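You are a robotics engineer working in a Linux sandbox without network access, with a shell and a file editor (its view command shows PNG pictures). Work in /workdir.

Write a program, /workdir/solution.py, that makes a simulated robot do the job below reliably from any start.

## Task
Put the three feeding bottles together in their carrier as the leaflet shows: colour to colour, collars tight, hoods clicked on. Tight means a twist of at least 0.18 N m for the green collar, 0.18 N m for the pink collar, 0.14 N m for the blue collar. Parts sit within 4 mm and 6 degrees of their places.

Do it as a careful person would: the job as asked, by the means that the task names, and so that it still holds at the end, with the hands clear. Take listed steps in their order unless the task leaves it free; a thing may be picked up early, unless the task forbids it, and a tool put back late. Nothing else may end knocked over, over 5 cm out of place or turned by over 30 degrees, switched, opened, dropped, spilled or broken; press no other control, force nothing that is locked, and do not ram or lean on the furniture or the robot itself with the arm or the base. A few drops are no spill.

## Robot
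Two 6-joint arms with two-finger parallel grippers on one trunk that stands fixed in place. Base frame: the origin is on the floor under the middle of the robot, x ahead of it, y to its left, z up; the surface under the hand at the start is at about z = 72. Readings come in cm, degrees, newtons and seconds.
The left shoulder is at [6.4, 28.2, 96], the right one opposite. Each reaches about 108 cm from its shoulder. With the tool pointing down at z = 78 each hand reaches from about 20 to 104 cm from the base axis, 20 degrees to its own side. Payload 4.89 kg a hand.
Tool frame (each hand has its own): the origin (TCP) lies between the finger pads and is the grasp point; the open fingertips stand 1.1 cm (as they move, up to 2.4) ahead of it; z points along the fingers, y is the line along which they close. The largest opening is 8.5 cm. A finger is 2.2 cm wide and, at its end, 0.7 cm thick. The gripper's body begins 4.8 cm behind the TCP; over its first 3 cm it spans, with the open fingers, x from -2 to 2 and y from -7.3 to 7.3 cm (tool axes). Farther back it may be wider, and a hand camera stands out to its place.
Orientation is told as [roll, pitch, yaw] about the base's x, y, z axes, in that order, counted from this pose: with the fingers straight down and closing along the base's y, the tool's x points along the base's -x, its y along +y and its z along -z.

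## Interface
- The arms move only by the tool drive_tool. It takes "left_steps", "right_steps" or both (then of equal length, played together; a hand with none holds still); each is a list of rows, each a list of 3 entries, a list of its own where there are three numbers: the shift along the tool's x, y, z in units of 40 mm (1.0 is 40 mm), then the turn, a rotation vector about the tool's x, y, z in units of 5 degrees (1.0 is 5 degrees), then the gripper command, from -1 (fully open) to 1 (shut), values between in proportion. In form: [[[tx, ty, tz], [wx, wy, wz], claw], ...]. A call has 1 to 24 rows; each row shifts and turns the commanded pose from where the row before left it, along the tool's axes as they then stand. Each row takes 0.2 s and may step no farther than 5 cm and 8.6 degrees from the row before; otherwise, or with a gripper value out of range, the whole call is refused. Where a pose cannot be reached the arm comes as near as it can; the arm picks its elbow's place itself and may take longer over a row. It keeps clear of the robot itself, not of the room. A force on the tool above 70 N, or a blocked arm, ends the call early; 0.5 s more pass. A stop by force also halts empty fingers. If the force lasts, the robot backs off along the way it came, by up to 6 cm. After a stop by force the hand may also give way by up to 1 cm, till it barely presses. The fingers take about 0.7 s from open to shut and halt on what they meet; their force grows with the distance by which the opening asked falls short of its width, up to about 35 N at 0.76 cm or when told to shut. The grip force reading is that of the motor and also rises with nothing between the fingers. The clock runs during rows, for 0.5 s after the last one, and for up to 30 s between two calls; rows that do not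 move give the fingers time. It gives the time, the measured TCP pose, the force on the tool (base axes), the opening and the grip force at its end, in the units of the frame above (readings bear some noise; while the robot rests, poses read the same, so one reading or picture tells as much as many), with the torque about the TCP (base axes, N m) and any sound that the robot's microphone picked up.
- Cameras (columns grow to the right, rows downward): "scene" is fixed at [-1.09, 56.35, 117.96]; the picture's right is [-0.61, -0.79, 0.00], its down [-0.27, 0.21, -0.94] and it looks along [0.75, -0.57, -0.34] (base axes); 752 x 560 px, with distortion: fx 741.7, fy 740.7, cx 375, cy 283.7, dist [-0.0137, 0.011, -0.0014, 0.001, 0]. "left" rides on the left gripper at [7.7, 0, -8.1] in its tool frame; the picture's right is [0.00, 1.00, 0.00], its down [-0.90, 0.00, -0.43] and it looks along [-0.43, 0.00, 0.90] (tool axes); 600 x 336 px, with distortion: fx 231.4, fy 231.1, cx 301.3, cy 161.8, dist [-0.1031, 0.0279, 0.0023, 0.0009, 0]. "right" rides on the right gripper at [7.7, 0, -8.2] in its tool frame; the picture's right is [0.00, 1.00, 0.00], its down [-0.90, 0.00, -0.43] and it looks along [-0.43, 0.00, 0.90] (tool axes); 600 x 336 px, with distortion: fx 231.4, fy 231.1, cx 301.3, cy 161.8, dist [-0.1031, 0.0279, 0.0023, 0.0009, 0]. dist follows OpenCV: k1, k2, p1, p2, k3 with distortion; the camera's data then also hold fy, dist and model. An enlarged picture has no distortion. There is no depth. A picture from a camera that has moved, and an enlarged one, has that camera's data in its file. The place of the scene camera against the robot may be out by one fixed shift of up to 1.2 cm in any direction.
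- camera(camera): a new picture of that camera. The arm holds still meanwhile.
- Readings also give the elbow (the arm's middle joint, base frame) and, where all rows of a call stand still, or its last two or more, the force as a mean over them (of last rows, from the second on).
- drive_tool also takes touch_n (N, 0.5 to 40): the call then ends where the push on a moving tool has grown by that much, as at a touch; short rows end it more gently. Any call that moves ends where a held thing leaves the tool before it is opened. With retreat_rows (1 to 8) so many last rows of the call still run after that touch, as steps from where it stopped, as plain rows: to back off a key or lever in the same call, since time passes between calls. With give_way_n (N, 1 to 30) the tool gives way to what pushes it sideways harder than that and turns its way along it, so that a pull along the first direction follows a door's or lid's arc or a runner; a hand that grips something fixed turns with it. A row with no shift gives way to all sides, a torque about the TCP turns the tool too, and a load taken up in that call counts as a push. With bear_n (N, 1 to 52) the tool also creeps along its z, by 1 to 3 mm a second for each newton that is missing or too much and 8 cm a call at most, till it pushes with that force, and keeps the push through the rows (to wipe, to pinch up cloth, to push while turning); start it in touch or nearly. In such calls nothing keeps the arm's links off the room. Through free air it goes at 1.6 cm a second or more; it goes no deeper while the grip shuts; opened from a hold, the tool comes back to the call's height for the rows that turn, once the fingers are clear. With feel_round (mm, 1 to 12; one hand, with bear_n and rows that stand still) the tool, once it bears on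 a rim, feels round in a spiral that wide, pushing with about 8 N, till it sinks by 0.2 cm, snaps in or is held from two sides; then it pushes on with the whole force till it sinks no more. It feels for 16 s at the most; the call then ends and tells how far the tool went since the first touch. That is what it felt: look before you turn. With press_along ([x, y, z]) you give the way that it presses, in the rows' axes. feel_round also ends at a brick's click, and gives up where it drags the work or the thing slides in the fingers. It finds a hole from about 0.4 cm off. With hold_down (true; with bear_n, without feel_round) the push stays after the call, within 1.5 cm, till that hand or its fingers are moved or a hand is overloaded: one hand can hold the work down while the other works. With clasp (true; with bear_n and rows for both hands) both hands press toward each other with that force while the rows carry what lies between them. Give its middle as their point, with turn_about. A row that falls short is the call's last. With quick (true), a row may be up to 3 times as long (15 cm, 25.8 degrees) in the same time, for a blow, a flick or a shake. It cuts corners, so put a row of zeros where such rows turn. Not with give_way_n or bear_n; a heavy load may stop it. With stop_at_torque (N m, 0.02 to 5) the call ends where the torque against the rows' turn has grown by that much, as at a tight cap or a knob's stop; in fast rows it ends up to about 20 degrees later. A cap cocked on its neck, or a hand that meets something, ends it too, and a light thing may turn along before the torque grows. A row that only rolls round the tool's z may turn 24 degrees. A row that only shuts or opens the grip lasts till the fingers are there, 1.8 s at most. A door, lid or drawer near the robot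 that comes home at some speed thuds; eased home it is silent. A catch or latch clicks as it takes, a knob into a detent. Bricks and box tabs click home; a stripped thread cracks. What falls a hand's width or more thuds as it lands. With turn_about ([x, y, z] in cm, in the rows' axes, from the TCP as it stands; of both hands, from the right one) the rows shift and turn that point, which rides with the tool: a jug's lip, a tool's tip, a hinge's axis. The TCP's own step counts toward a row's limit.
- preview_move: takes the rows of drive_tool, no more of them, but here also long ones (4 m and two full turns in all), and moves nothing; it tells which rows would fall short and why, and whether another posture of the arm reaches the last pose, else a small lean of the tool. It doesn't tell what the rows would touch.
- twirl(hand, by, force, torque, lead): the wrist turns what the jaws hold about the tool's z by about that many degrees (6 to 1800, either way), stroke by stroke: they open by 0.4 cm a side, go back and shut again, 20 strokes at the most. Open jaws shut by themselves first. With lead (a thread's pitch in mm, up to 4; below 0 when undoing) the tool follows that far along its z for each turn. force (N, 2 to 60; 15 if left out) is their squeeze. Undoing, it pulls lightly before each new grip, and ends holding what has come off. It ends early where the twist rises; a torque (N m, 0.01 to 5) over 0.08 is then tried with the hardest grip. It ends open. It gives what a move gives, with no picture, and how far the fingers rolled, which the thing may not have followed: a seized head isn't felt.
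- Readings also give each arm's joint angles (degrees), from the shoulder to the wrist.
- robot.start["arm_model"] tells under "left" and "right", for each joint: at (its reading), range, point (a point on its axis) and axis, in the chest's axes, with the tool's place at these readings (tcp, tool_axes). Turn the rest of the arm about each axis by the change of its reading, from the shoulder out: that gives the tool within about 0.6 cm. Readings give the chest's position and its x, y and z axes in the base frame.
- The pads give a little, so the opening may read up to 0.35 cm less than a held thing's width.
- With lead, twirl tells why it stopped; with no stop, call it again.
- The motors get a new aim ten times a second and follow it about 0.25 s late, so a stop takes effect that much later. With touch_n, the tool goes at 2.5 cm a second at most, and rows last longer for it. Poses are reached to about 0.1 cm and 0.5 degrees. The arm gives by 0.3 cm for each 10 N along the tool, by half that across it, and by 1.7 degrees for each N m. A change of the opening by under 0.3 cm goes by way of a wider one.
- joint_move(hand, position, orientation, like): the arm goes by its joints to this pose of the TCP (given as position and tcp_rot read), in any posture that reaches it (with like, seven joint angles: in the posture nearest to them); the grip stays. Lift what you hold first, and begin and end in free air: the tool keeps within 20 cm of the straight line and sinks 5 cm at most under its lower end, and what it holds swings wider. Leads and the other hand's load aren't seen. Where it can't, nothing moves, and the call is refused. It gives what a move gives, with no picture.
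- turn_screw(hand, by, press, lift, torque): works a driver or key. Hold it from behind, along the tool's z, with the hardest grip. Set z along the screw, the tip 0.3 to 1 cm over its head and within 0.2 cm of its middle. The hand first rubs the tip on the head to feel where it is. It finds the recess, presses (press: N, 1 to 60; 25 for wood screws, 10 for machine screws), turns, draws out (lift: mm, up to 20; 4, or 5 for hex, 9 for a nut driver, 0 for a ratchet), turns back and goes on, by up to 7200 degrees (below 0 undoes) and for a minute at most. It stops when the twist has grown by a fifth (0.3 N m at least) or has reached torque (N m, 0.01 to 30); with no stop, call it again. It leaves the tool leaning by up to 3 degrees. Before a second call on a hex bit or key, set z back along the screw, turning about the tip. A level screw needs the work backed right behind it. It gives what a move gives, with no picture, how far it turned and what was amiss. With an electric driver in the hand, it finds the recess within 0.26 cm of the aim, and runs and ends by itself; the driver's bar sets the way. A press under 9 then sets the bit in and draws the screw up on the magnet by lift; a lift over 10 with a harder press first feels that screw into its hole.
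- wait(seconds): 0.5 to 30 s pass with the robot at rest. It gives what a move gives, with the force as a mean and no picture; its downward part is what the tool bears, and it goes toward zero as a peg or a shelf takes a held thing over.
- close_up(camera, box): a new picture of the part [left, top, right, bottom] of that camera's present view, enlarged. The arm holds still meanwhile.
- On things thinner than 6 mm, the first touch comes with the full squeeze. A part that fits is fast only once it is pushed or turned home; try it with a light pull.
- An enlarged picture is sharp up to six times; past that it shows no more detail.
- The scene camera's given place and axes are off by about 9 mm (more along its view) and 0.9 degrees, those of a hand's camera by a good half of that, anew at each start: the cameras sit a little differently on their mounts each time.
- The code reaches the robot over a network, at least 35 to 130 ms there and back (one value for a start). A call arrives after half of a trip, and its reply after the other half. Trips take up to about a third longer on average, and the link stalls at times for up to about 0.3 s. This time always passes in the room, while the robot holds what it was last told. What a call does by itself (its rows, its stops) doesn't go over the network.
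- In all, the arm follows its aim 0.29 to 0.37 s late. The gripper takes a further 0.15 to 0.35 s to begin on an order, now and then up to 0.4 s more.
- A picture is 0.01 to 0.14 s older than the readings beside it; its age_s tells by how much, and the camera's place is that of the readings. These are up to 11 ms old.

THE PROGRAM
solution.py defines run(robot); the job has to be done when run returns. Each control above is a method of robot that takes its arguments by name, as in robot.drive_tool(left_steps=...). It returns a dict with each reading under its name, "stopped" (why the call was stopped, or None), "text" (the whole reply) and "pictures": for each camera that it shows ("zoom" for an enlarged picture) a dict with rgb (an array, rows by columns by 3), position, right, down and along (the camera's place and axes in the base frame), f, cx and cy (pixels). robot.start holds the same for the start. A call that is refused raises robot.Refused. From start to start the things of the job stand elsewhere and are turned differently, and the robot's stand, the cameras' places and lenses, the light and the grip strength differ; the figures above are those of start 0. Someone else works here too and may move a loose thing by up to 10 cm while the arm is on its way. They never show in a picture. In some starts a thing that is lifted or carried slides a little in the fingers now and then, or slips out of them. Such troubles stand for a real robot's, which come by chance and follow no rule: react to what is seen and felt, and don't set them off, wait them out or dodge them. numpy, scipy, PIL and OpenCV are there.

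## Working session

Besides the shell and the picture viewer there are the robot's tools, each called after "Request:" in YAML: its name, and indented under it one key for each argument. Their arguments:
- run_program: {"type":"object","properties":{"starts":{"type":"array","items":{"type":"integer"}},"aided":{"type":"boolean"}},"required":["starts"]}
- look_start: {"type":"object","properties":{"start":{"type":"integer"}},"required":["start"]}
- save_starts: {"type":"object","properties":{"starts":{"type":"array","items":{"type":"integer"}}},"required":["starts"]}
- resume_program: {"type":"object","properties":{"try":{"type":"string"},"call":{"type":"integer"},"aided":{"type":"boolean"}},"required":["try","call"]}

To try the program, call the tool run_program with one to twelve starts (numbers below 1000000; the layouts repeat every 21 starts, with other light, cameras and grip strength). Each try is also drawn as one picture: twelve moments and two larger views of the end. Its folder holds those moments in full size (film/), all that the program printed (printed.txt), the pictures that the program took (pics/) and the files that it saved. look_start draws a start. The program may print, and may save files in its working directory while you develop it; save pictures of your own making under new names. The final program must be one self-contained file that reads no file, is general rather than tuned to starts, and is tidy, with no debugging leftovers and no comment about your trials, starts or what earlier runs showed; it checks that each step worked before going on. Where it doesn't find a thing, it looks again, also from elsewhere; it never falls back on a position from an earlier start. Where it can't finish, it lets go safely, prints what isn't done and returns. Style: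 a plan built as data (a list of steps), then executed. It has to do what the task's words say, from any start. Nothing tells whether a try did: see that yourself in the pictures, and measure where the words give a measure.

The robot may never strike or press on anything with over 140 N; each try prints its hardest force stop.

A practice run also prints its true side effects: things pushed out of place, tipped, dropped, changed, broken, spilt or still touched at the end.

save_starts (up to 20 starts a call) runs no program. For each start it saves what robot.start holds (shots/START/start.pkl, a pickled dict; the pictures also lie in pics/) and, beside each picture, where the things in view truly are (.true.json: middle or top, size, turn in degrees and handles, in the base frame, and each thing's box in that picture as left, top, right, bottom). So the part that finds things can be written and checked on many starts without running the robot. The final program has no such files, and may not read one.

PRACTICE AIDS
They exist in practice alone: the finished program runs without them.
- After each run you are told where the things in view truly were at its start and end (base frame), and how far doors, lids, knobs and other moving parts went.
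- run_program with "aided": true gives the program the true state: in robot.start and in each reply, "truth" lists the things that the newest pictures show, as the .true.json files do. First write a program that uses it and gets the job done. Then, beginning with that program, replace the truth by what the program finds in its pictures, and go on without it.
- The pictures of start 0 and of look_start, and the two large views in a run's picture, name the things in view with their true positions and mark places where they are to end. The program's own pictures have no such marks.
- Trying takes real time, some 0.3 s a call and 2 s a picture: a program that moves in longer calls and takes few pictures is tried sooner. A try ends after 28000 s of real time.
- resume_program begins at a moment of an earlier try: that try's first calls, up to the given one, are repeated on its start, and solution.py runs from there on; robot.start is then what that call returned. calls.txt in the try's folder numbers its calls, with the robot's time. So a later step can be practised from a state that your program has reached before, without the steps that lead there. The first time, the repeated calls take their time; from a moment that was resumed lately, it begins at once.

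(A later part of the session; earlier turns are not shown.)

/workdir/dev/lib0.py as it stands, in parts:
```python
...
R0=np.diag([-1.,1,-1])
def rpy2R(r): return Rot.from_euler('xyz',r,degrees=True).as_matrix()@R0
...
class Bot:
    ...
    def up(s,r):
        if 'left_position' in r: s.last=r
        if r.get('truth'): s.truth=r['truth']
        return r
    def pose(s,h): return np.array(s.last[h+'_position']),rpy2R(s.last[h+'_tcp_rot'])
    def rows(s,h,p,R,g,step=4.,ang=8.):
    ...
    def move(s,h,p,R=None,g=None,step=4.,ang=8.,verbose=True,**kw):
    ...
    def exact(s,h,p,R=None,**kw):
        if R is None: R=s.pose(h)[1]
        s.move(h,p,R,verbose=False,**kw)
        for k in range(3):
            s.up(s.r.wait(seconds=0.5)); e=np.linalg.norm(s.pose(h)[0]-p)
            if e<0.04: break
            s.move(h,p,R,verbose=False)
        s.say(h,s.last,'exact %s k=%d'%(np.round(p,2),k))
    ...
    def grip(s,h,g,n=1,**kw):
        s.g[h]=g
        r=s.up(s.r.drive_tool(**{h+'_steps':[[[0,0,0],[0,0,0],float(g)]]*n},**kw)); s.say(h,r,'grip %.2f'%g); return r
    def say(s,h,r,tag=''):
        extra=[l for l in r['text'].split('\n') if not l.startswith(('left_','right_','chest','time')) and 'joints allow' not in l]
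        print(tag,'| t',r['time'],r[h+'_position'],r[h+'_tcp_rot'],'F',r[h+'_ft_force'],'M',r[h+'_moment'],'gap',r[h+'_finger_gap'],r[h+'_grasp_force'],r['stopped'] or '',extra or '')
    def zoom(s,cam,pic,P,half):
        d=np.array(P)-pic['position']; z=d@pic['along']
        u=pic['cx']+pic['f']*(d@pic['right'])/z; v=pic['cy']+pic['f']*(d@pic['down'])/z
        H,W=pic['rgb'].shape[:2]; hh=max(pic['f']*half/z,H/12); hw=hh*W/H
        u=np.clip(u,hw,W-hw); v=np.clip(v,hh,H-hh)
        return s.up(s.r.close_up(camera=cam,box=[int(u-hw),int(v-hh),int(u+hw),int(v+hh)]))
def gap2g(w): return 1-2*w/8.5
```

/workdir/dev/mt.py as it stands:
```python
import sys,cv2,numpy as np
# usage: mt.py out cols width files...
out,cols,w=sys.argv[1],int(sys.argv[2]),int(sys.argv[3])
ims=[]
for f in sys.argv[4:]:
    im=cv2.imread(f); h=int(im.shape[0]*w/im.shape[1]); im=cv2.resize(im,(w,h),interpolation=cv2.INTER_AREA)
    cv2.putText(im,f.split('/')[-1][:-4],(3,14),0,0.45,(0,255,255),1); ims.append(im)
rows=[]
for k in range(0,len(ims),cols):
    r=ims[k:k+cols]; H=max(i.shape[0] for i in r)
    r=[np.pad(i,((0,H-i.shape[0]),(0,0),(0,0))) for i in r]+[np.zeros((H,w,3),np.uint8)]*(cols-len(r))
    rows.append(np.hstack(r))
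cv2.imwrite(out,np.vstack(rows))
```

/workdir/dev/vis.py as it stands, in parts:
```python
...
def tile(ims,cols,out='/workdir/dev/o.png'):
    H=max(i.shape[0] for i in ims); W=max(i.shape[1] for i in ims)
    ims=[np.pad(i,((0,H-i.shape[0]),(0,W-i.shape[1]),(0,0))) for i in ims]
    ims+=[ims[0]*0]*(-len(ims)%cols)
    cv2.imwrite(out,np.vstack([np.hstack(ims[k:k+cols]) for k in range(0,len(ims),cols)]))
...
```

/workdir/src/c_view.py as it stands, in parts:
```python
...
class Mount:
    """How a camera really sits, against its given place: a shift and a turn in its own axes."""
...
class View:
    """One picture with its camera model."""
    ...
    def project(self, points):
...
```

Request:
run_program:
  starts: [0]
  aided: true

```text
start 0: the program ran to its end; ended at 260 s after 169 calls; force stops 0; side effects: none; picture: runs/006_start0/film.png
truly, at the start (base frame, cm): green feeding bottle middle [82.6, 19.9, 78.6], turned 83.0 degrees; vent tube middle [52.2, 24.6, 76.3], turned -26.0 degrees; teat middle [66.7, 25.9, 75.0], turned -141.0 degrees; pink feeding bottle middle [55.8, 9.8, 78.6], turned -91.0 degrees; vent tube middle [77.4, 36.1, 76.3], turned 42.0 degrees; teat middle [50.3, -23.6, 74.0], turned -12.0 degrees; blue feeding bottle middle [54.2, 2.5, 78.6], turned -173.0 degrees; vent tube middle [73.9, 17.5, 74.2], turned -30.0 degrees; teat middle [54.8, 17.5, 75.0], turned 16.0 degrees; green collar middle [63.7, -1.7, 74.0], turned -62.0 degrees; green hood middle [79.7, -31.0, 75.5], turned -24.0 degrees; pink collar middle [52.3, -33.3, 73.7], turned -177.0 degrees; pink hood middle [59.8, -44.6, 74.5], turned 59.0 degrees; blue collar middle [68.7, -25.0, 74.0], turned 150.0 degrees; blue hood middle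 [77.2, -22.6, 75.5], turned -29.0 degrees; bottle carrier middle [73.9, -3.0, 74.9], turned -90.0 degrees
truly, at the end (base frame, cm): green feeding bottle middle [74.5, 5.2, 79.2], turned -79.0 degrees; vent tube middle [52.2, 24.6, 76.3], turned -26.0 degrees; teat middle [74.4, 5.2, 87.1], turned 58.0 degrees; pink feeding bottle middle [55.8, 9.8, 78.6], turned -91.0 degrees; vent tube middle [74.4, 5.2, 81.6], turned -119.0 degrees; teat middle [50.3, -23.6, 74.0], turned -12.0 degrees; blue feeding bottle middle [54.2, 2.5, 78.6], turned -173.0 degrees; vent tube middle [73.9, 17.5, 74.2], turned -30.0 degrees; teat middle [54.8, 17.5, 75.0], turned 16.0 degrees; green collar middle [74.5, 5.2, 85.2], turned -61.0 degrees; green hood middle [74.5, 5.2, 87.9], turned -24.0 degrees; pink collar middle [52.3, -33.3, 73.7], turned -177.0 degrees; pink hood middle [59.8, -44.6, 74.5], turned 59.0 degrees; blue collar middle [68.7, -25.0, 74.0], turned 150.0 degrees; blue hood middle [77.2, -22.6, 75.5], turned -29.0 degrees; bottle carrier middle [73.9, -3.0, 74.9], turned -90.0 degrees
89.5 ] k=2 | t 255.2 [74.62, 5.16, 89.42] [0.1, 0.0, 0.0] F [-0.6, -0.1, -1.1] M [0.0, -0.01, -0.01] gap 5.09 34.6  
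move [74.52  5.2  86.  ] n=7 rt=5.4 | t 257.3 [74.68, 5.23, 88.27] [0.3, -0.4, -0.1] F [1.5, 0.0, 2.0] M [0.04, -0.27, -0.01] gap 5.09 34.7 stopped in row 7 (right hand): the force on the tool changed by as much as was asked; the commanded pose now lies on the row's line, as far along as the tool got ['heard: snap', "stopped in row 7 (right hand): the force on the tool changed by as much as was asked; the commanded pose now lies on the row's line, as far along as the tool got"]
   TRUTH green hood [74.7, 5.2, 87.9] yaw -24.0 tilt 1 [85.4, 90.5]
   TRUTH bottle carrier [73.9, -3.0, 74.9] yaw -90.0 tilt 0 [73.0, 76.8]
grip -0.80 | t 258.7 [74.62, 5.15, 88.28] [0.0, -0.1, -0.1] F [-0.3, -0.1, -1.1] M [0.0, 0.02, -0.01] gap 7.69 0.1  
   TRUTH green hood [74.5, 5.2, 87.9] yaw -24.0 tilt 0 [85.4, 90.4]
   TRUTH bottle carrier [73.9, -3.0, 74.9] yaw -90.0 tilt 0 [73.0, 76.8]
............................................................................................................................................................................................................................................................................................................................................................................................................................................................................................................................................................................................................................................................................................................................................................................................................................................................................................................................................................................................................................................................................................................................................................................................................................................................................................................................................................................................................................................................................................................................................................
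```

```bash
cd /workdir; d=$(ls -d runs/* | tail -1); echo $d; grep -v '^\.\.\.' $d/printed.txt | grep -v "carrier \[73.9, -3.0, 74.9\] yaw -90" | cut -c1-420; python3 dev/mt.py dev/o.png 4 400 $d/pics/*zoom.png
```

```text
runs/006_start0
exact [82.6 19.9 83.8] k=2 | t 11.5 [82.66, 19.88, 83.79] [0.0, 0.0, 0.0] F [0.5, 0.5, 0.4] M [-0.02, 0.01, -0.01] gap 7.74 0.1  
exact [82.6 19.9 80.8] k=2 | t 17.5 [82.61, 19.88, 80.81] [0.0, 0.0, 0.0] F [-0.5, 0.7, 0.8] M [0.02, 0.0, -0.02] gap 7.74 0.0  
grip 1.00 | t 19.7 [82.61, 19.88, 80.83] [0.0, 0.0, 0.0] F [0.2, -0.6, 0.2] M [0.0, 0.01, -0.01] gap 5.14 33.9  
exact [74.52  5.2  85.2 ] k=2 | t 30.7 [74.48, 5.22, 85.17] [0.0, 0.0, 0.0] F [-1.0, -0.5, -0.1] M [-0.04, -0.02, 0.03] gap 5.14 34.6  
move [74.52  5.2  80.5 ] n=10 rt=2.7 | t 33.4 [74.51, 5.2, 81.39] [0.0, 0.0, 0.0] F [-0.3, -0.3, 1.6] M [-0.03, -0.03, 0.01] gap 5.14 34.8 stopped in row 10 (left hand): the force on the tool changed by as much as was asked; the commanded pose now lies on the row's line, as far along as the tool got ["stopped in row 10 (left hand): the force on the tool changed by as much as was asked; the commanded pose now lies on 
   TRUTH green feeding bottle [74.5, 5.2, 79.2] yaw 83.0 tilt 0 [73.6, 84.8]
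grip -0.70 | t 35.0 [74.51, 5.2, 81.38] [0.0, -0.1, 0.0] F [-0.2, -0.2, 0.1] M [-0.02, 0.0, -0.01] gap 7.24 0.1  
   TRUTH green feeding bottle [74.5, 5.2, 79.2] yaw 83.0 tilt 0 [73.6, 84.8]
exact [77.4 36.1 85.4] k=2 | t 46.7 [77.34, 36.11, 85.34] [-0.1, -0.1, 0.0] F [0.5, 0.4, 0.4] M [-0.01, -0.01, -0.01] gap 4.06 0.1  
exact [77.4 36.1 82.4] k=2 | t 53.6 [77.41, 36.07, 82.29] [-0.1, 0.5, 0.0] F [0.2, -0.2, 0.0] M [0.01, 0.01, -0.02] gap 4.06 0.1  
grip 1.00 | t 55.2 [77.39, 36.06, 82.38] [-0.1, 0.5, 0.0] F [-0.2, -0.4, 0.6] M [-0.01, 0.01, 0.03] gap 1.61 35.0  
exact [74.52  5.2  88.5 ] k=2 | t 66.8 [74.5, 5.24, 88.58] [0.1, -0.1, 0.0] F [0.2, 0.4, -0.5] M [0.02, 0.0, 0.01] gap 1.61 35.3  
move [74.52  5.2  86.  ] n=6 rt=3.1 | t 68.3 [74.41, 5.11, 87.72] [0.1, -0.2, 0.0] F [0.6, 0.3, 1.1] M [0.0, -0.03, -0.01] gap 1.61 34.6 stopped in row 5 (left hand): the force on the tool changed by as much as was asked; the commanded pose now lies on the row's line, as far along as the tool got ["stopped in row 5 (left hand): the force on the tool changed by as much as was asked; the commanded pose now lies on the 
   TRUTH vent tube [74.4, 5.2, 81.7] yaw 42.0 tilt 1 [77.3, 86.0]
grip 0.20 | t 69.7 [74.3, 5.17, 87.72] [0.1, -0.2, 0.0] F [0.1, 1.1, 0.2] M [0.0, 0.02, -0.01] gap 3.37 0.0  
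   TRUTH vent tube [74.4, 5.1, 81.6] yaw 42.0 tilt 0 [77.3, 86.0]
exact [66.7 25.9 80.9] k=2 | t 81.0 [66.73, 25.85, 80.94] [-0.2, -0.3, 0.0] F [-0.2, 0.0, -0.1] M [-0.04, 0.01, 0.01] gap 3.64 0.0  
exact [66.7 25.9 77.9] k=2 | t 88.2 [66.62, 25.87, 77.91] [0.1, 0.1, 0.0] F [0.2, 0.7, 0.4] M [-0.01, 0.02, 0.0] gap 3.64 0.0  
grip 1.00 | t 89.7 [66.62, 25.87, 77.91] [0.1, 0.1, 0.0] F [0.3, -0.2, 0.3] M [-0.01, -0.02, 0.01] gap 1.2 35.2  
exact [74.52  5.2  91.5 ] k=2 | t 102.8 [74.48, 5.21, 91.55] [0.1, -0.2, 0.0] F [-0.3, -0.1, -0.3] M [0.02, -0.01, 0.0] gap 1.2 35.3  
move [74.52  5.2  89.  ] n=6 rt=4.4 | t 104.7 [74.5, 5.22, 89.94] [-0.3, 0.1, 0.0] F [0.8, 0.6, 1.1] M [-0.03, -0.04, -0.01] gap 1.2 35.1 stopped in row 6 (left hand): the force on the tool changed by as much as was asked; the commanded pose now lies on the row's line, as far along as the tool got ["stopped in row 6 (left hand): the force on the tool changed by as much as was asked; the commanded pose now lies on the
   TRUTH teat [74.5, 5.2, 87.0] yaw -141.0 tilt 0 [85.0, 89.1]
grip 0.20 | t 106.1 [74.49, 5.22, 89.94] [-0.3, 0.1, 0.0] F [0.3, 0.4, 0.4] M [0.01, -0.04, -0.04] gap 3.46 0.1  
   TRUTH teat [74.5, 5.2, 87.1] yaw -141.0 tilt 0 [85.0, 89.1]
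exact [63.7  -1.7  78.35] k=2 | t 121.7 [63.62, -1.71, 78.33] [0.0, 0.0, 0.0] F [0.7, -1.3, -0.3] M [0.0, 0.03, 0.0] gap 7.63 0.0  
exact [63.7  -1.7  75.35] k=2 | t 128.6 [63.75, -1.7, 75.45] [0.0, 0.0, 0.0] F [-0.4, 0.7, -0.2] M [0.01, -0.02, 0.02] gap 7.65 0.1  
grip 1.00 | t 130.7 [63.7, -1.66, 75.44] [0.0, 0.0, 0.0] F [-0.5, -1.2, 0.4] M [-0.01, 0.02, -0.01] gap 5.08 34.5  
exact [74.52  5.2  92.  ] k=2 | t 141.7 [74.57, 5.23, 92.07] [0.0, -0.5, 0.0] F [0.2, 0.6, -0.8] M [0.0, 0.0, -0.02] gap 5.08 34.8  
exact [74.52  5.2  88.5 ] k=2 | t 148.6 [74.52, 5.12, 88.41] [-0.1, 0.1, 0.0] F [0.0, 0.2, 0.3] M [-0.04, 0.02, -0.02] gap 5.08 34.5  
move [74.52  5.2  85.  ] n=7 rt=4.4 | t 150.4 [74.51, 5.2, 86.76] [0.0, 0.1, 0.0] F [-0.1, -0.5, 1.3] M [0.0, -0.02, 0.03] gap 5.08 35.1 stopped in row 6 (right hand): the force on the tool changed by as much as was asked; the commanded pose now lies on the row's line, as far along as the tool got ["stopped in row 6 (right hand): the force on the tool changed by as much as was asked; the commanded pose now lies on th
   TRUTH green collar [74.5, 5.2, 85.3] yaw -62.0 tilt 0 [84.3, 86.4]
twirl | t 181.6 [74.64, 5.18, 86.57] [-0.5, 0.0, -0.1] F [-0.8, -0.7, -0.3] M [0.03, 0.03, -0.01] gap 7.46 0.0  ['fingers rolled: 360.0', 'strokes: 4']
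   TRUTH green collar [74.5, 5.1, 85.2] yaw -63.0 tilt 0 [84.2, 86.2]
   TRUTH green feeding bottle [74.5, 5.1, 79.2] yaw -135.0 tilt 0 [73.6, 84.8]
twirl | t 213.4 [74.63, 5.32, 86.54] [-0.9, -0.8, 0.6] F [0.0, -0.8, 0.3] M [0.0, -0.01, 0.02] gap 7.46 0.0  ['fingers rolled: 360.0', 'strokes: 4']
   TRUTH green collar [74.5, 5.2, 85.2] yaw -62.0 tilt 0 [84.2, 86.2]
   TRUTH green feeding bottle [74.5, 5.2, 79.2] yaw -80.0 tilt 0 [73.6, 84.8]
grip -0.80 | t 215.1 [74.71, 5.26, 86.55] [-0.9, -0.8, 0.6] F [-0.2, 0.1, -0.3] M [-0.03, -0.02, -0.01] gap 7.66 0.1  
   TRUTH green collar [74.5, 5.2, 85.2] yaw -62.0 tilt 0 [84.2, 86.2]
exact [ 79.7 -31.   79. ] k=2 | t 227.4 [79.75, -31.01, 78.96] [0.0, 0.1, -0.2] F [0.1, 0.9, 0.2] M [-0.01, -0.04, 0.02] gap 7.66 0.1  
exact [ 79.7 -31.   76. ] k=2 | t 234.3 [79.68, -30.95, 76.04] [-0.4, -0.3, 0.4] F [0.2, 0.9, -0.3] M [-0.03, -0.03, 0.0] gap 7.66 0.1  
grip 1.00 | t 236.5 [79.67, -30.94, 76.03] [-0.1, -0.4, 0.4] F [-0.3, -0.4, 0.3] M [-0.03, -0.02, -0.01] gap 5.09 34.8  
exact [74.52  5.2  93.  ] k=2 | t 248.3 [74.56, 5.27, 93.0] [0.1, -0.1, 0.0] F [0.4, 1.2, 0.1] M [-0.01, -0.01, 0.03] gap 5.09 34.4  
exact [74.52  5.2  89.5 ] k=2 | t 255.2 [74.62, 5.16, 89.42] [0.1, 0.0, 0.0] F [-0.6, -0.1, -1.1] M [0.0, -0.01, -0.01] gap 5.09 34.6  
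move [74.52  5.2  86.  ] n=7 rt=5.4 | t 257.3 [74.68, 5.23, 88.27] [0.3, -0.4, -0.1] F [1.5, 0.0, 2.0] M [0.04, -0.27, -0.01] gap 5.09 34.7 stopped in row 7 (right hand): the force on the tool changed by as much as was asked; the commanded pose now lies on the row's line, as far along as the tool got ['heard: snap', "stopped in row 7 (right hand): the force on the tool changed by as much as was asked; the commanded p
   TRUTH green hood [74.7, 5.2, 87.9] yaw -24.0 tilt 1 [85.4, 90.5]
grip -0.80 | t 258.7 [74.62, 5.15, 88.28] [0.0, -0.1, -0.1] F [-0.3, -0.1, -1.1] M [0.0, 0.02, -0.01] gap 7.69 0.1  
   TRUTH green hood [74.5, 5.2, 87.9] yaw -24.0 tilt 0 [85.4, 90.4]
```

View /workdir/dev/o.png

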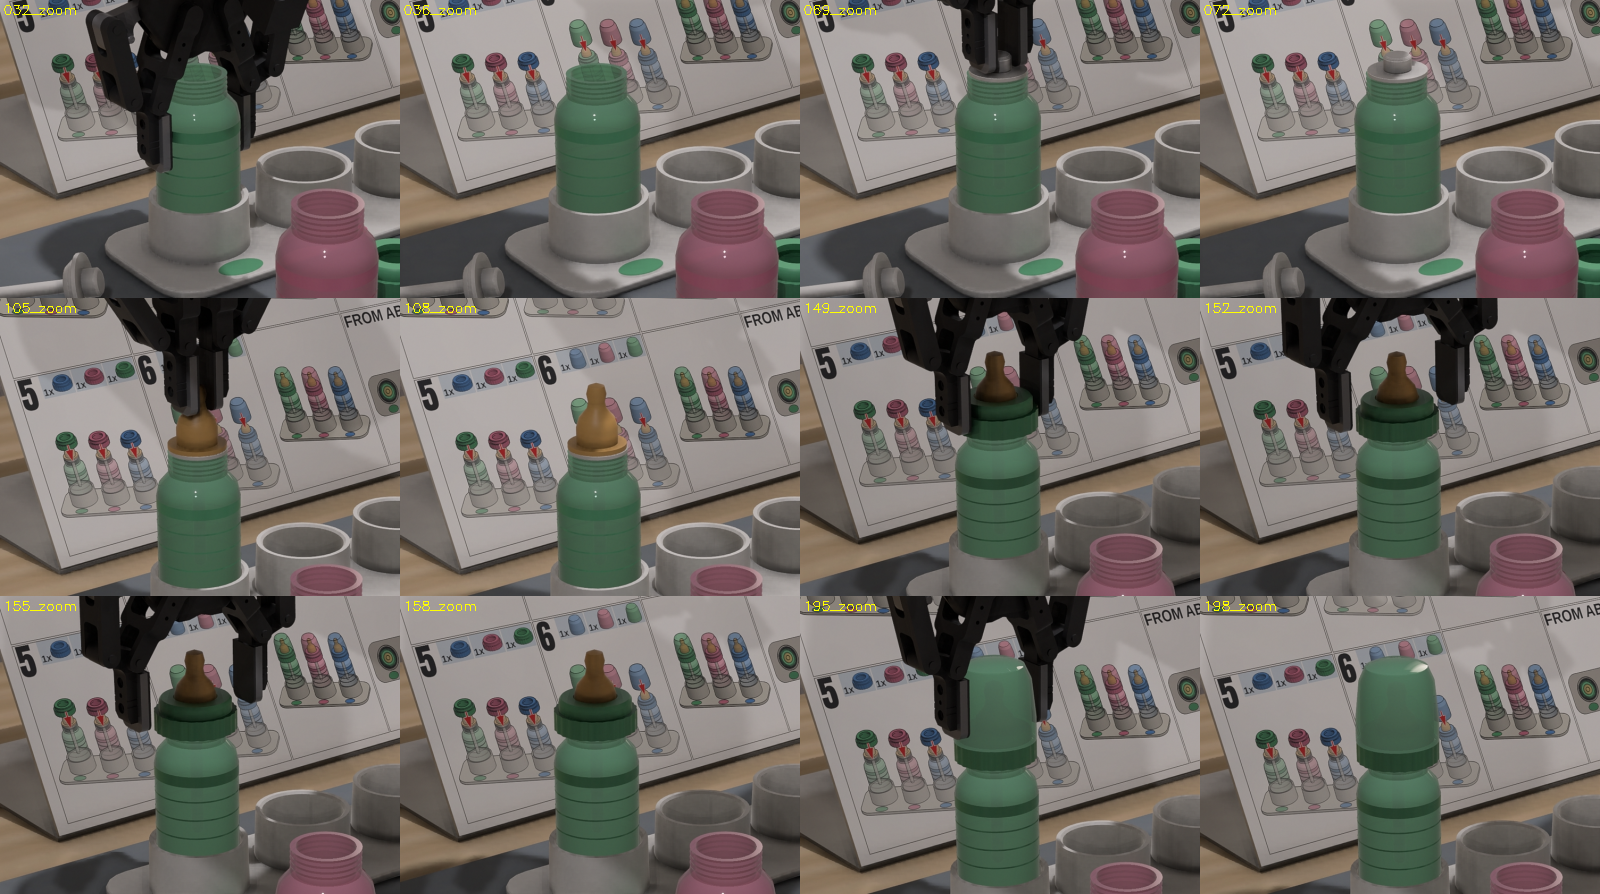

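```bash
cd /workdir
sed -i "s/,r\['stopped'\] or '',extra or '')/,'STOP' if r['stopped'] else '',[e[:150] for e in extra] or '')/" dev/lib0.py
cat > dev/e5.py <<'EOF'
def run(robot):
    b=Bot(robot); h='left'
    sc=robot.start['pictures']['scene']
    cmd=list(b.pose(h))
    def go(p,R,n,still=0,ease=False):
        p=np.array(p,float); R=rpy2R(R) if np.shape(R)==(3,) else R
        rv=Rot.from_matrix(cmd[1].T@R).as_rotvec(); rows=[]
        s=np.linspace(0,1,n+1)
        if ease: s=(1-np.cos(np.pi*s))/2
        for a,c in zip(s,s[1:]):
            Ri=cmd[1]@Rot.from_rotvec(rv*a).as_matrix()
            rows.append([list(map(float,Ri.T@(p-cmd[0])*(c-a)/4)),list(map(float,np.degrees(rv)*(c-a)/5)),-1])
        rows+=[[[0,0,0],[0,0,0],-1]]*still
        b.up(robot.drive_tool(left_steps=rows)); cmd[:]=[p,R]
        e=[]
        for k in range(3):
            q,Q=b.pose(h); e.append('%s %.1f'%(np.round(q-p,2),np.degrees(Rot.from_matrix(R.T@Q).magnitude())))
            if k<2: b.up(robot.wait(seconds=0.5))
        print(p,n,still,ease,'t',b.last['time'],' | '.join(e))
    go([60,25,100],[0,0,0],3)
    go([75,10,100],[0,0,0],6)
    go([55,20,105],[0,0,40],8)
    go([55,20,95],[0,0,40],4)
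    go([55,20,94],[0,0,40],2)
    go([55.1,20,94],[0,0,40],1)
    go([55.2,20,94],[0,0,40],1)
    go([55.2,20.1,94],[0,0,40],1)
    go([75,10,100],[0,0,0],10,2,True)
    go([55,20,105],[0,0,40],12,2,True)
    go([55,20,95],[0,0,40],6,2,True)
    go([55,20,94],[0,0,40],4,2,True)
    P=np.array([52,14,98.]); v=P+[0,0,8]-sc['position']; v/=np.linalg.norm(v)
    az=np.degrees(np.arctan2(v[1],v[0])); el=np.degrees(np.arcsin(-v[2]))
    meta=[]
    for yaw,g in ((0,-1),(0,gap2g(5.2)),(0,gap2g(1.2)),(90,-1)):
        R=Rot.from_euler('z',az,degrees=True).as_matrix()@Rot.from_euler('y',el,degrees=True).as_matrix()@Rot.from_euler('z',yaw,degrees=True).as_matrix()@R0
        b.move(h,P,R,g=g,verbose=False); b.up(robot.wait(seconds=1))
        z=b.zoom('scene',sc,P-R[:,2]*7,12); meta.append((z['pictures']['zoom'],b.pose(h)))
    pickle.dump(meta,open('grip.pkl','wb'))
EOF
cat dev/lib0.py dev/e5.py > solution.py; grep -n "twirl" runs/006_start0/calls.txt
```

```text
126:126 181.6 s twirl
128:128 213.4 s twirl
```

Request:
run_program:
  starts: [0]
  aided: true

```text
start 0: the program ran to its end; ended at 63 s after 48 calls; force stops 0; side effects: none; picture: runs/007_start0/film.png
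truly, at the start (base frame, cm): green feeding bottle middle [82.6, 19.9, 78.6], turned 83.0 degrees; vent tube middle [52.2, 24.6, 76.3], turned -26.0 degrees; teat middle [66.7, 25.9, 75.0], turned -141.0 degrees; pink feeding bottle middle [55.8, 9.8, 78.6], turned -91.0 degrees; vent tube middle [77.4, 36.1, 76.3], turned 42.0 degrees; teat middle [50.3, -23.6, 74.0], turned -12.0 degrees; blue feeding bottle middle [54.2, 2.5, 78.6], turned -173.0 degrees; vent tube middle [73.9, 17.5, 74.2], turned -30.0 degrees; teat middle [54.8, 17.5, 75.0], turned 16.0 degrees; green collar middle [63.7, -1.7, 74.0], turned -62.0 degrees; green hood middle [79.7, -31.0, 75.5], turned -24.0 degrees; pink collar middle [52.3, -33.3, 73.7], turned -177.0 degrees; pink hood middle [59.8, -44.6, 74.5], turned 59.0 degrees; blue collar middle [68.7, -25.0, 74.0], turned 150.0 degrees; blue hood middle [77.2, -22.6, 75.5], turned -29.0 degrees; bottle carrier middle [73.9, -3.0, 74.9], turned -90.0 degrees
truly, at the end (base frame, cm): green feeding bottle middle [82.6, 19.9, 78.6], turned 83.0 degrees; vent tube middle [52.2, 24.6, 76.3], turned -26.0 degrees; teat middle [66.7, 25.9, 75.0], turned -141.0 degrees; pink feeding bottle middle [55.8, 9.8, 78.6], turned -91.0 degrees; vent tube middle [77.4, 36.1, 76.3], turned 42.0 degrees; teat middle [50.3, -23.6, 74.0], turned -12.0 degrees; blue feeding bottle middle [54.2, 2.5, 78.6], turned -173.0 degrees; vent tube middle [73.9, 17.5, 74.2], turned -30.0 degrees; teat middle [54.8, 17.5, 75.0], turned 16.0 degrees; green collar middle [63.7, -1.7, 74.0], turned -62.0 degrees; green hood middle [79.7, -31.0, 75.5], turned -24.0 degrees; pink collar middle [52.3, -33.3, 73.7], turned -177.0 degrees; pink hood middle [59.8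, -44.6, 74.5], turned 59.0 degrees; blue collar middle [68.7, -25.0, 74.0], turned 150.0 degrees; blue hood middle [77.2, -22.6, 75.5], turned -29.0 degrees; grey draining board middle [68.5, -3.0, 74.7], turned -90.0 degrees
[ 60.  25. 100.] 3 0 False t 3.5 [0.03 0.05 0.1 ] 0.1 | [0.05 0.08 0.1 ] 0.0 | [0.05 0.08 0.1 ] 0.0
[ 75.  10. 100.] 6 0 False t 7.5 [-0.13  0.04  0.07] 0.1 | [-0.16  0.06  0.09] 0.0 | [-0.16  0.07  0.09] 0.0
[ 55.  20. 105.] 8 0 False t 12.0 [-0.03  0.05  0.05] 0.4 | [-0.01  0.06  0.05] 0.4 | [-0.01  0.06  0.05] 0.4
[55. 20. 95.] 4 0 False t 15.6 [-0.11  0.06 -0.1 ] 0.1 | [-0.12  0.06 -0.1 ] 0.2 | [-0.12  0.06 -0.1 ] 0.2
[55. 20. 94.] 2 0 False t 18.9 [-0.02 -0.01 -0.11] 0.2 | [-0.02 -0.01 -0.08] 0.2 | [-0.02 -0.01 -0.08] 0.2
[55.1 20.  94. ] 1 0 False t 21.9 [0.   0.   0.03] 0.2 | [-0.01  0.01  0.03] 0.2 | [-0.01  0.01  0.02] 0.2
[55.2 20.  94. ] 1 0 False t 25.0 [-0.01  0.01  0.01] 0.2 | [-0.03  0.    0.02] 0.2 | [-0.03  0.    0.01] 0.2
[55.2 20.1 94. ] 1 0 False t 28.0 [-0.04  0.04  0.04] 0.2 | [-0.03  0.04  0.04] 0.2 | [-0.03  0.04  0.04] 0.2
[ 75.  10. 100.] 10 2 True t 33.2 [-0.14  0.12 -0.05] 0.2 | [-0.14  0.12 -0.05] 0.2 | [-0.14  0.12 -0.05] 0.2
[ 55.  20. 105.] 12 2 True t 38.9 [0.02 0.13 0.01] 0.1 | [0.03 0.12 0.01] 0.1 | [0.03 0.13 0.01] 0.1
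[55. 20. 95.] 6 2 True t 43.4 [0.03 0.17 0.14] 0.1 | [0.03 0.17 0.15] 0.1 | [0.03 0.17 0.15] 0.1
[55. 20. 94.] 4 2 True t 47.4 [0.04 0.04 0.07] 0.1 | [0.03 0.04 0.08] 0.1 | [0.03 0.04 0.07] 0.1
```

```bash
cd /workdir; d=$(ls -d runs/* | tail -1); cat > dev/rect2.py <<EOF
exec(open('/workdir/dev/vis.py').read())
out=[]
for i,(pic,(p,R)) in enumerate(pickle.load(open('$d/grip.pkl','rb'))):
    v=View(pic,Mount()); s=25
    a=(np.arange(600)-300)/s; z=(np.arange(600)-500)/s
    ax=R[:,1] if i<3 else R[:,0]
    X=p+a[None,:,None]*ax+z[:,None,None]*R[:,2]
    o=cv2.remap(pic['rgb'][...,::-1].copy(),v.project(X).astype(np.float32),None,cv2.INTER_LINEAR)
    o=(255*(o/255.)**0.5).astype(np.uint8)
    o[::50,::3]=(0,0,255); o[::3,::50]=(0,0,255); o[500,:]=(0,255,0); o[:,300]=(0,255,0)
    out.append(o)
tile(out,2)
EOF
python3 dev/rect2.py
```

```text
(no output)
```

View /workdir/dev/o.png

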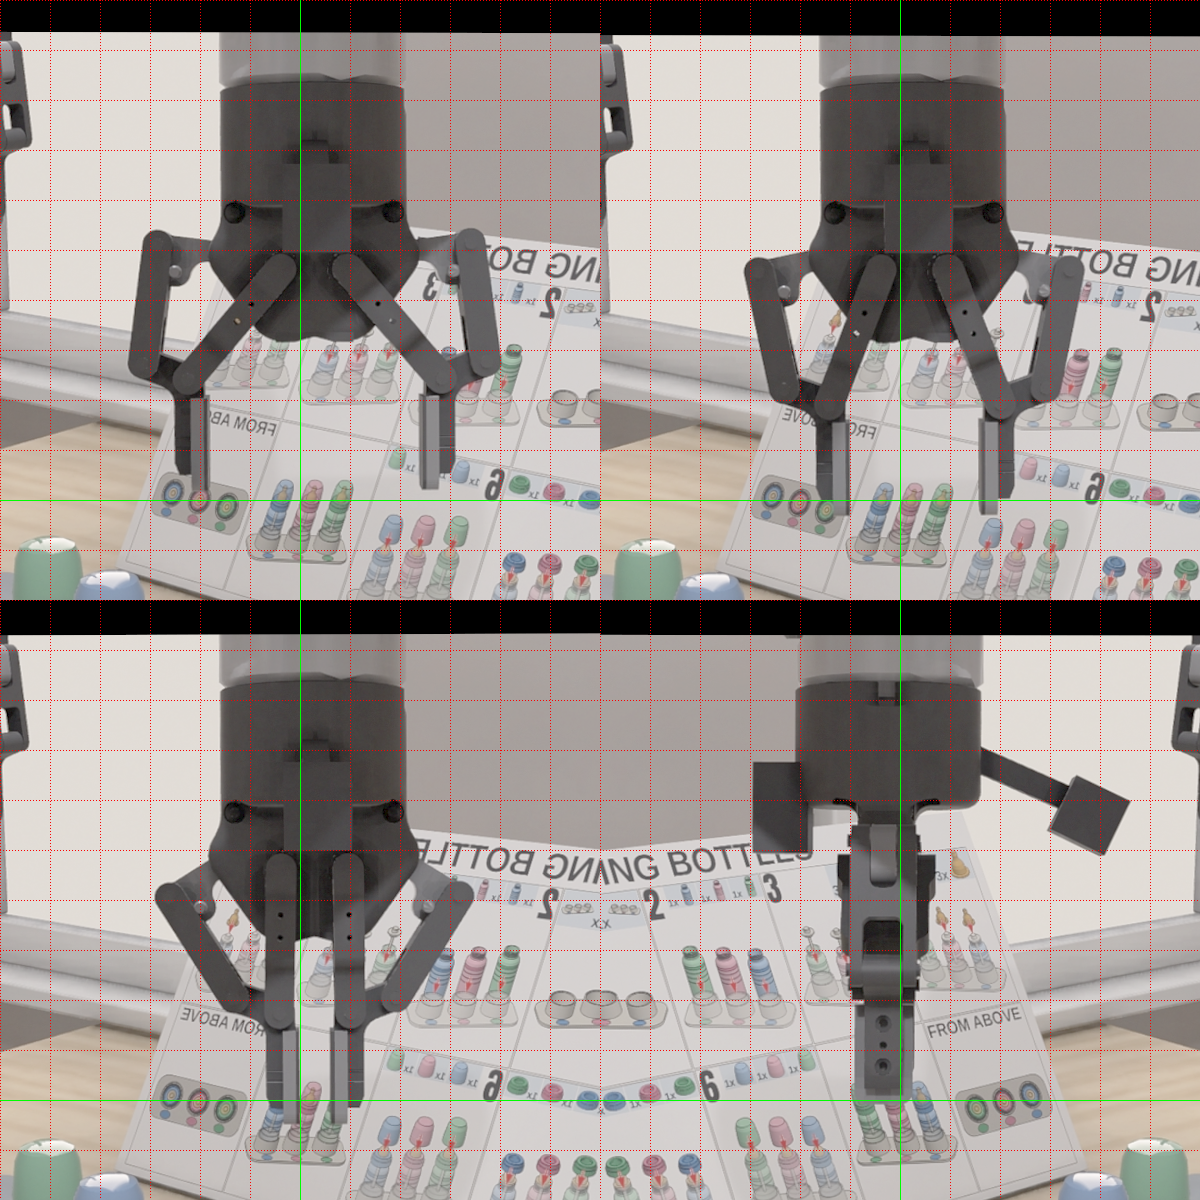

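```bash
cd /workdir
sed -n 118,127p runs/006_start0/calls.txt
cat > dev/e6.py <<'EOF'
def run(robot):
    b=Bot(robot); b.g['right']=1
    cup=np.array([74.52,5.2,0]); Z=np.array([0,0,1.])
    sc=robot.camera(camera='scene')['pictures']['scene']
    def T(): 
        b.up(robot.close_up(camera='scene',box=[250,180,420,340]))
        c=[t for t in b.truth if t['name']=='green collar'][0]; o=[t for t in b.truth if t['name']=='green feeding bottle'][0]
        print('    collar',c['centre'],c['foot_top_z'],c['tilt'],'bottle',o['centre'],o['yaw'],'rel',(o['yaw']-c['yaw'])%360)
    b.grip('right',gap2g(6.4)); b.move('right',cup+Z*100,[0,0,0],verbose=False); T()
    R=Rot.from_euler('z',-50,degrees=True).as_matrix()@Rot.from_euler('y',-58,degrees=True).as_matrix()@R0
    P=cup+Z*80.3
    b.move('right',[60,-25,105],[0,0,0],verbose=False)
    b.move('left',P-R[:,2]*8+Z*14,R,g=gap2g(6.6)); b.exact('left',P-R[:,2]*8,R); b.exact('left',P,R); b.grip('left',1)
    b.move('right',cup+Z*102,[0,0,-25]); b.exact('right',cup+Z*90,[0,0,-25]); b.exact('right',cup+Z*86.6,[0,0,-25]); T()
    b.zoom('scene',sc,cup+Z*88,16)
    tot=0
    for k in range(14):
        b.grip('right',1)
        for j in range(5):
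            r=b.up(robot.drive_tool(right_steps=[[[0,0,0.3*5/360/4],[0,0,1],1]]*2,stop_at_torque=0.3)); tot+=10
            print(tot,'yaw',r['right_tcp_rot'][2],'z',r['right_position'][2],'F',r['right_ft_force'],'M',r['right_moment'],'LM',r['left_moment'],[l[:200] for l in r['text'].split('\n') if l.startswith(('heard','stopped'))])
            if r['stopped']: break
        T()
        if r['stopped']: break
        b.grip('right',gap2g(6.2))
        p=b.pose('right')[0]; b.move('right',[cup[0],cup[1],p[2]],[0,0,-25],verbose=False)
    for j in range(25):
        r=b.up(robot.drive_tool(right_steps=[[[0,0,0],[0,0,0.4],1]]+[[[0,0,0],[0,0,0],1]]*2))
        print('more yaw',r['right_tcp_rot'][2],'M',r['right_moment'][2],'LM',r['left_moment'][2],[l[:200] for l in r['text'].split('\n') if l.startswith(('heard','stopped'))])
        if j%5==4: T()
EOF
cat dev/lib0.py dev/e6.py > solution.py
```

```text
118 143.7 s wait
119 144.6 s drive_tool
120 145.7 s wait
121 146.6 s drive_tool
122 147.7 s wait
123 148.6 s drive_tool
124 150.4 s drive_tool
125 150.5 s close_up
126 181.6 s twirl
127 181.7 s close_up
```

Request:
resume_program:
  try: "006_start0"
  call: 125
  aided: true

```text
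start 0: the program ran to its end; ended at 396 s after 194 calls; force stops 0; side effects: bottles green is still touched; bottles green collar is still touched; picture: runs/008_start0/film.png
truly, at the start (base frame, cm): green feeding bottle middle [82.6, 19.9, 78.6], turned 83.0 degrees; vent tube middle [52.2, 24.6, 76.3], turned -26.0 degrees; teat middle [66.7, 25.9, 75.0], turned -141.0 degrees; pink feeding bottle middle [55.8, 9.8, 78.6], turned -91.0 degrees; vent tube middle [77.4, 36.1, 76.3], turned 42.0 degrees; teat middle [50.3, -23.6, 74.0], turned -12.0 degrees; blue feeding bottle middle [54.2, 2.5, 78.6], turned -173.0 degrees; vent tube middle [73.9, 17.5, 74.2], turned -30.0 degrees; teat middle [54.8, 17.5, 75.0], turned 16.0 degrees; green collar middle [63.7, -1.7, 74.0], turned -62.0 degrees; green hood middle [79.7, -31.0, 75.5], turned -24.0 degrees; pink collar middle [52.3, -33.3, 73.7], turned -177.0 degrees; pink hood middle [59.8, -44.6, 74.5], turned 59.0 degrees; blue collar middle [68.7, -25.0, 74.0], turned 150.0 degrees; blue hood middle [77.2, -22.6, 75.5], turned -29.0 degrees; bottle carrier middle [73.9, -3.0, 74.9], turned -90.0 degrees
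truly, at the end (base frame, cm): green feeding bottle middle [74.4, 5.5, 79.2], turned 82.0 degrees; vent tube middle [50.7, 24.9, 73.5], turned -5.0 degrees; teat middle [74.6, 5.6, 87.1], turned -149.0 degrees; pink feeding bottle middle [55.8, 9.8, 78.6], turned -91.0 degrees; vent tube middle [74.5, 5.6, 81.6], turned 40.0 degrees; teat middle [50.3, -23.6, 74.0], turned -12.0 degrees; blue feeding bottle middle [54.2, 2.5, 78.6], turned -173.0 degrees; vent tube middle [73.8, 17.5, 74.2], turned -30.0 degrees; teat middle [54.8, 17.5, 75.0], turned 16.0 degrees; green collar middle [74.5, 5.6, 84.7], turned -77.0 degrees; green hood middle [79.7, -31.0, 75.5], turned -24.0 degrees; blue collar middle [68.7, -25.0, 74.0], turned 150.0 degrees; blue hood middle [77.2, -22.6, 75.5], turned -29.0 degrees; bottle carrier middle [73.8, -2.8, 74.9], turned -90.0 degrees; grey draining board middle [68.5, -3.0, 74.7], turned -90.0 degrees; bottle leaflet middle [98.7, -13.1, 85.3], turned -88.0 degrees
0.08, -0.04] []
650 yaw -74.6 z 86.63 F [-7.3, -7.6, 3.6] M [-0.17, 0.32, 0.07] LM [-0.23, 0.23, -0.03] []
    collar [74.5, 5.6, 84.8] [83.7, 85.8] 1 bottle [74.5, 5.5, 79.2] 84.0 rel 73.0
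grip -0.46 | t 346.1 [74.54, 5.04, 86.65] [-0.4, 0.0, -74.6] F [-0.3, 0.0, 0.4] M [0.06, 0.0, 0.0] gap 6.25 0.1  ['hardest press of base, trunk or arm so far: 61 N']
grip 1.00 | t 350.3 [74.78, 5.39, 86.77] [0.1, -0.4, -25.2] F [-4.2, -8.1, 5.2] M [-0.09, 0.13, 0.06] gap 5.03 34.6  ['hardest press of base, trunk or arm so far: 61 N']
660 yaw -35.2 z 86.76 F [-4.4, -8.9, 5.0] M [-0.17, 0.17, 0.06] LM [-0.3, 0.03, -0.04] []
670 yaw -45.4 z 86.75 F [-4.6, -8.4, 4.2] M [-0.13, 0.16, 0.02] LM [-0.31, 0.07, -0.02] []
680 yaw -55.0 z 86.75 F [-4.7, -8.2, 5.1] M [-0.15, 0.15, 0.04] LM [-0.22, 0.21, -0.02] []
690 yaw -65.2 z 86.75 F [-5.6, -10.7, 4.0] M [-0.23, 0.07, 0.1] LM [-0.29, 0.28, -0.05] []
700 yaw -75.3 z 86.73 F [-6.7, -9.4, 2.4] M [-0.16, 0.21, 0.05] LM [-0.3, 0.26, 0.02] []
    collar [74.6, 5.6, 84.7] [83.7, 85.8] 1 bottle [74.5, 5.6, 79.2] 84.0 rel 122.0
grip -0.46 | t 359.2 [74.59, 5.29, 86.75] [0.1, -0.2, -75.3] F [-0.6, -0.4, -0.3] M [0.01, 0.01, -0.01] gap 6.23 0.1  ['hardest press of base, trunk or arm so far: 61 N']
more yaw -27.1 M 0.01 LM -0.03 []
more yaw -29.1 M 0.02 LM -0.03 []
more yaw -31.2 M 0.04 LM -0.02 []
more yaw -33.2 M 0.04 LM -0.06 []
more yaw -34.8 M 0.04 LM -0.03 []
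    collar [74.5, 5.5, 84.7] [83.7, 85.8] 1 bottle [74.4, 5.5, 79.2] 84.0 rel 130.0
more yaw -37.0 M 0.08 LM -0.06 []
more yaw -39.0 M 0.1 LM -0.09 []
more yaw -40.8 M 0.09 LM -0.08 []
more yaw -42.6 M 0.15 LM -0.12 []
more yaw -44.9 M 0.16 LM -0.16 []
    collar [74.4, 5.5, 84.7] [83.7, 85.7] 0 bottle [74.4, 5.5, 79.2] 84.0 rel 140.0
more yaw -46.6 M 0.21 LM -0.16 []
more yaw -48.6 M 0.19 LM -0.18 []
more yaw -50.6 M 0.33 LM -0.34 []
more yaw -52.5 M 0.4 LM -0.43 []
more yaw -54.1 M 0.45 LM -0.46 []
    collar [74.5, 5.6, 84.7] [83.7, 85.7] 0 bottle [74.4, 5.5, 79.2] 83.0 rel 149.0
more yaw -56.0 M 0.63 LM -0.65 []
more yaw -57.9 M 0.66 LM -0.68 []
more yaw -59.6 M 0.94 LM -0.94 []
more yaw -61.5 M 0.93 LM -0.86 []
more yaw -63.3 M 1.04 LM -0.97 []
    collar [74.5, 5.5, 84.7] [83.7, 85.7] 1 bottle [74.4, 5.5, 79.2] 82.0 rel 157.0
more yaw -65.1 M 1.07 LM -1.08 []
more yaw -67.3 M 0.95 LM -0.96 []
more yaw -69.4 M 0.91 LM -0.93 []
more yaw -71.4 M 0.74 LM -0.8 []
more yaw -73.6 M 0.84 LM -0.84 []
    collar [74.5, 5.6, 84.7] [83.7, 85.8] 1 bottle [74.4, 5.5, 79.2] 82.0 rel 159.0
```

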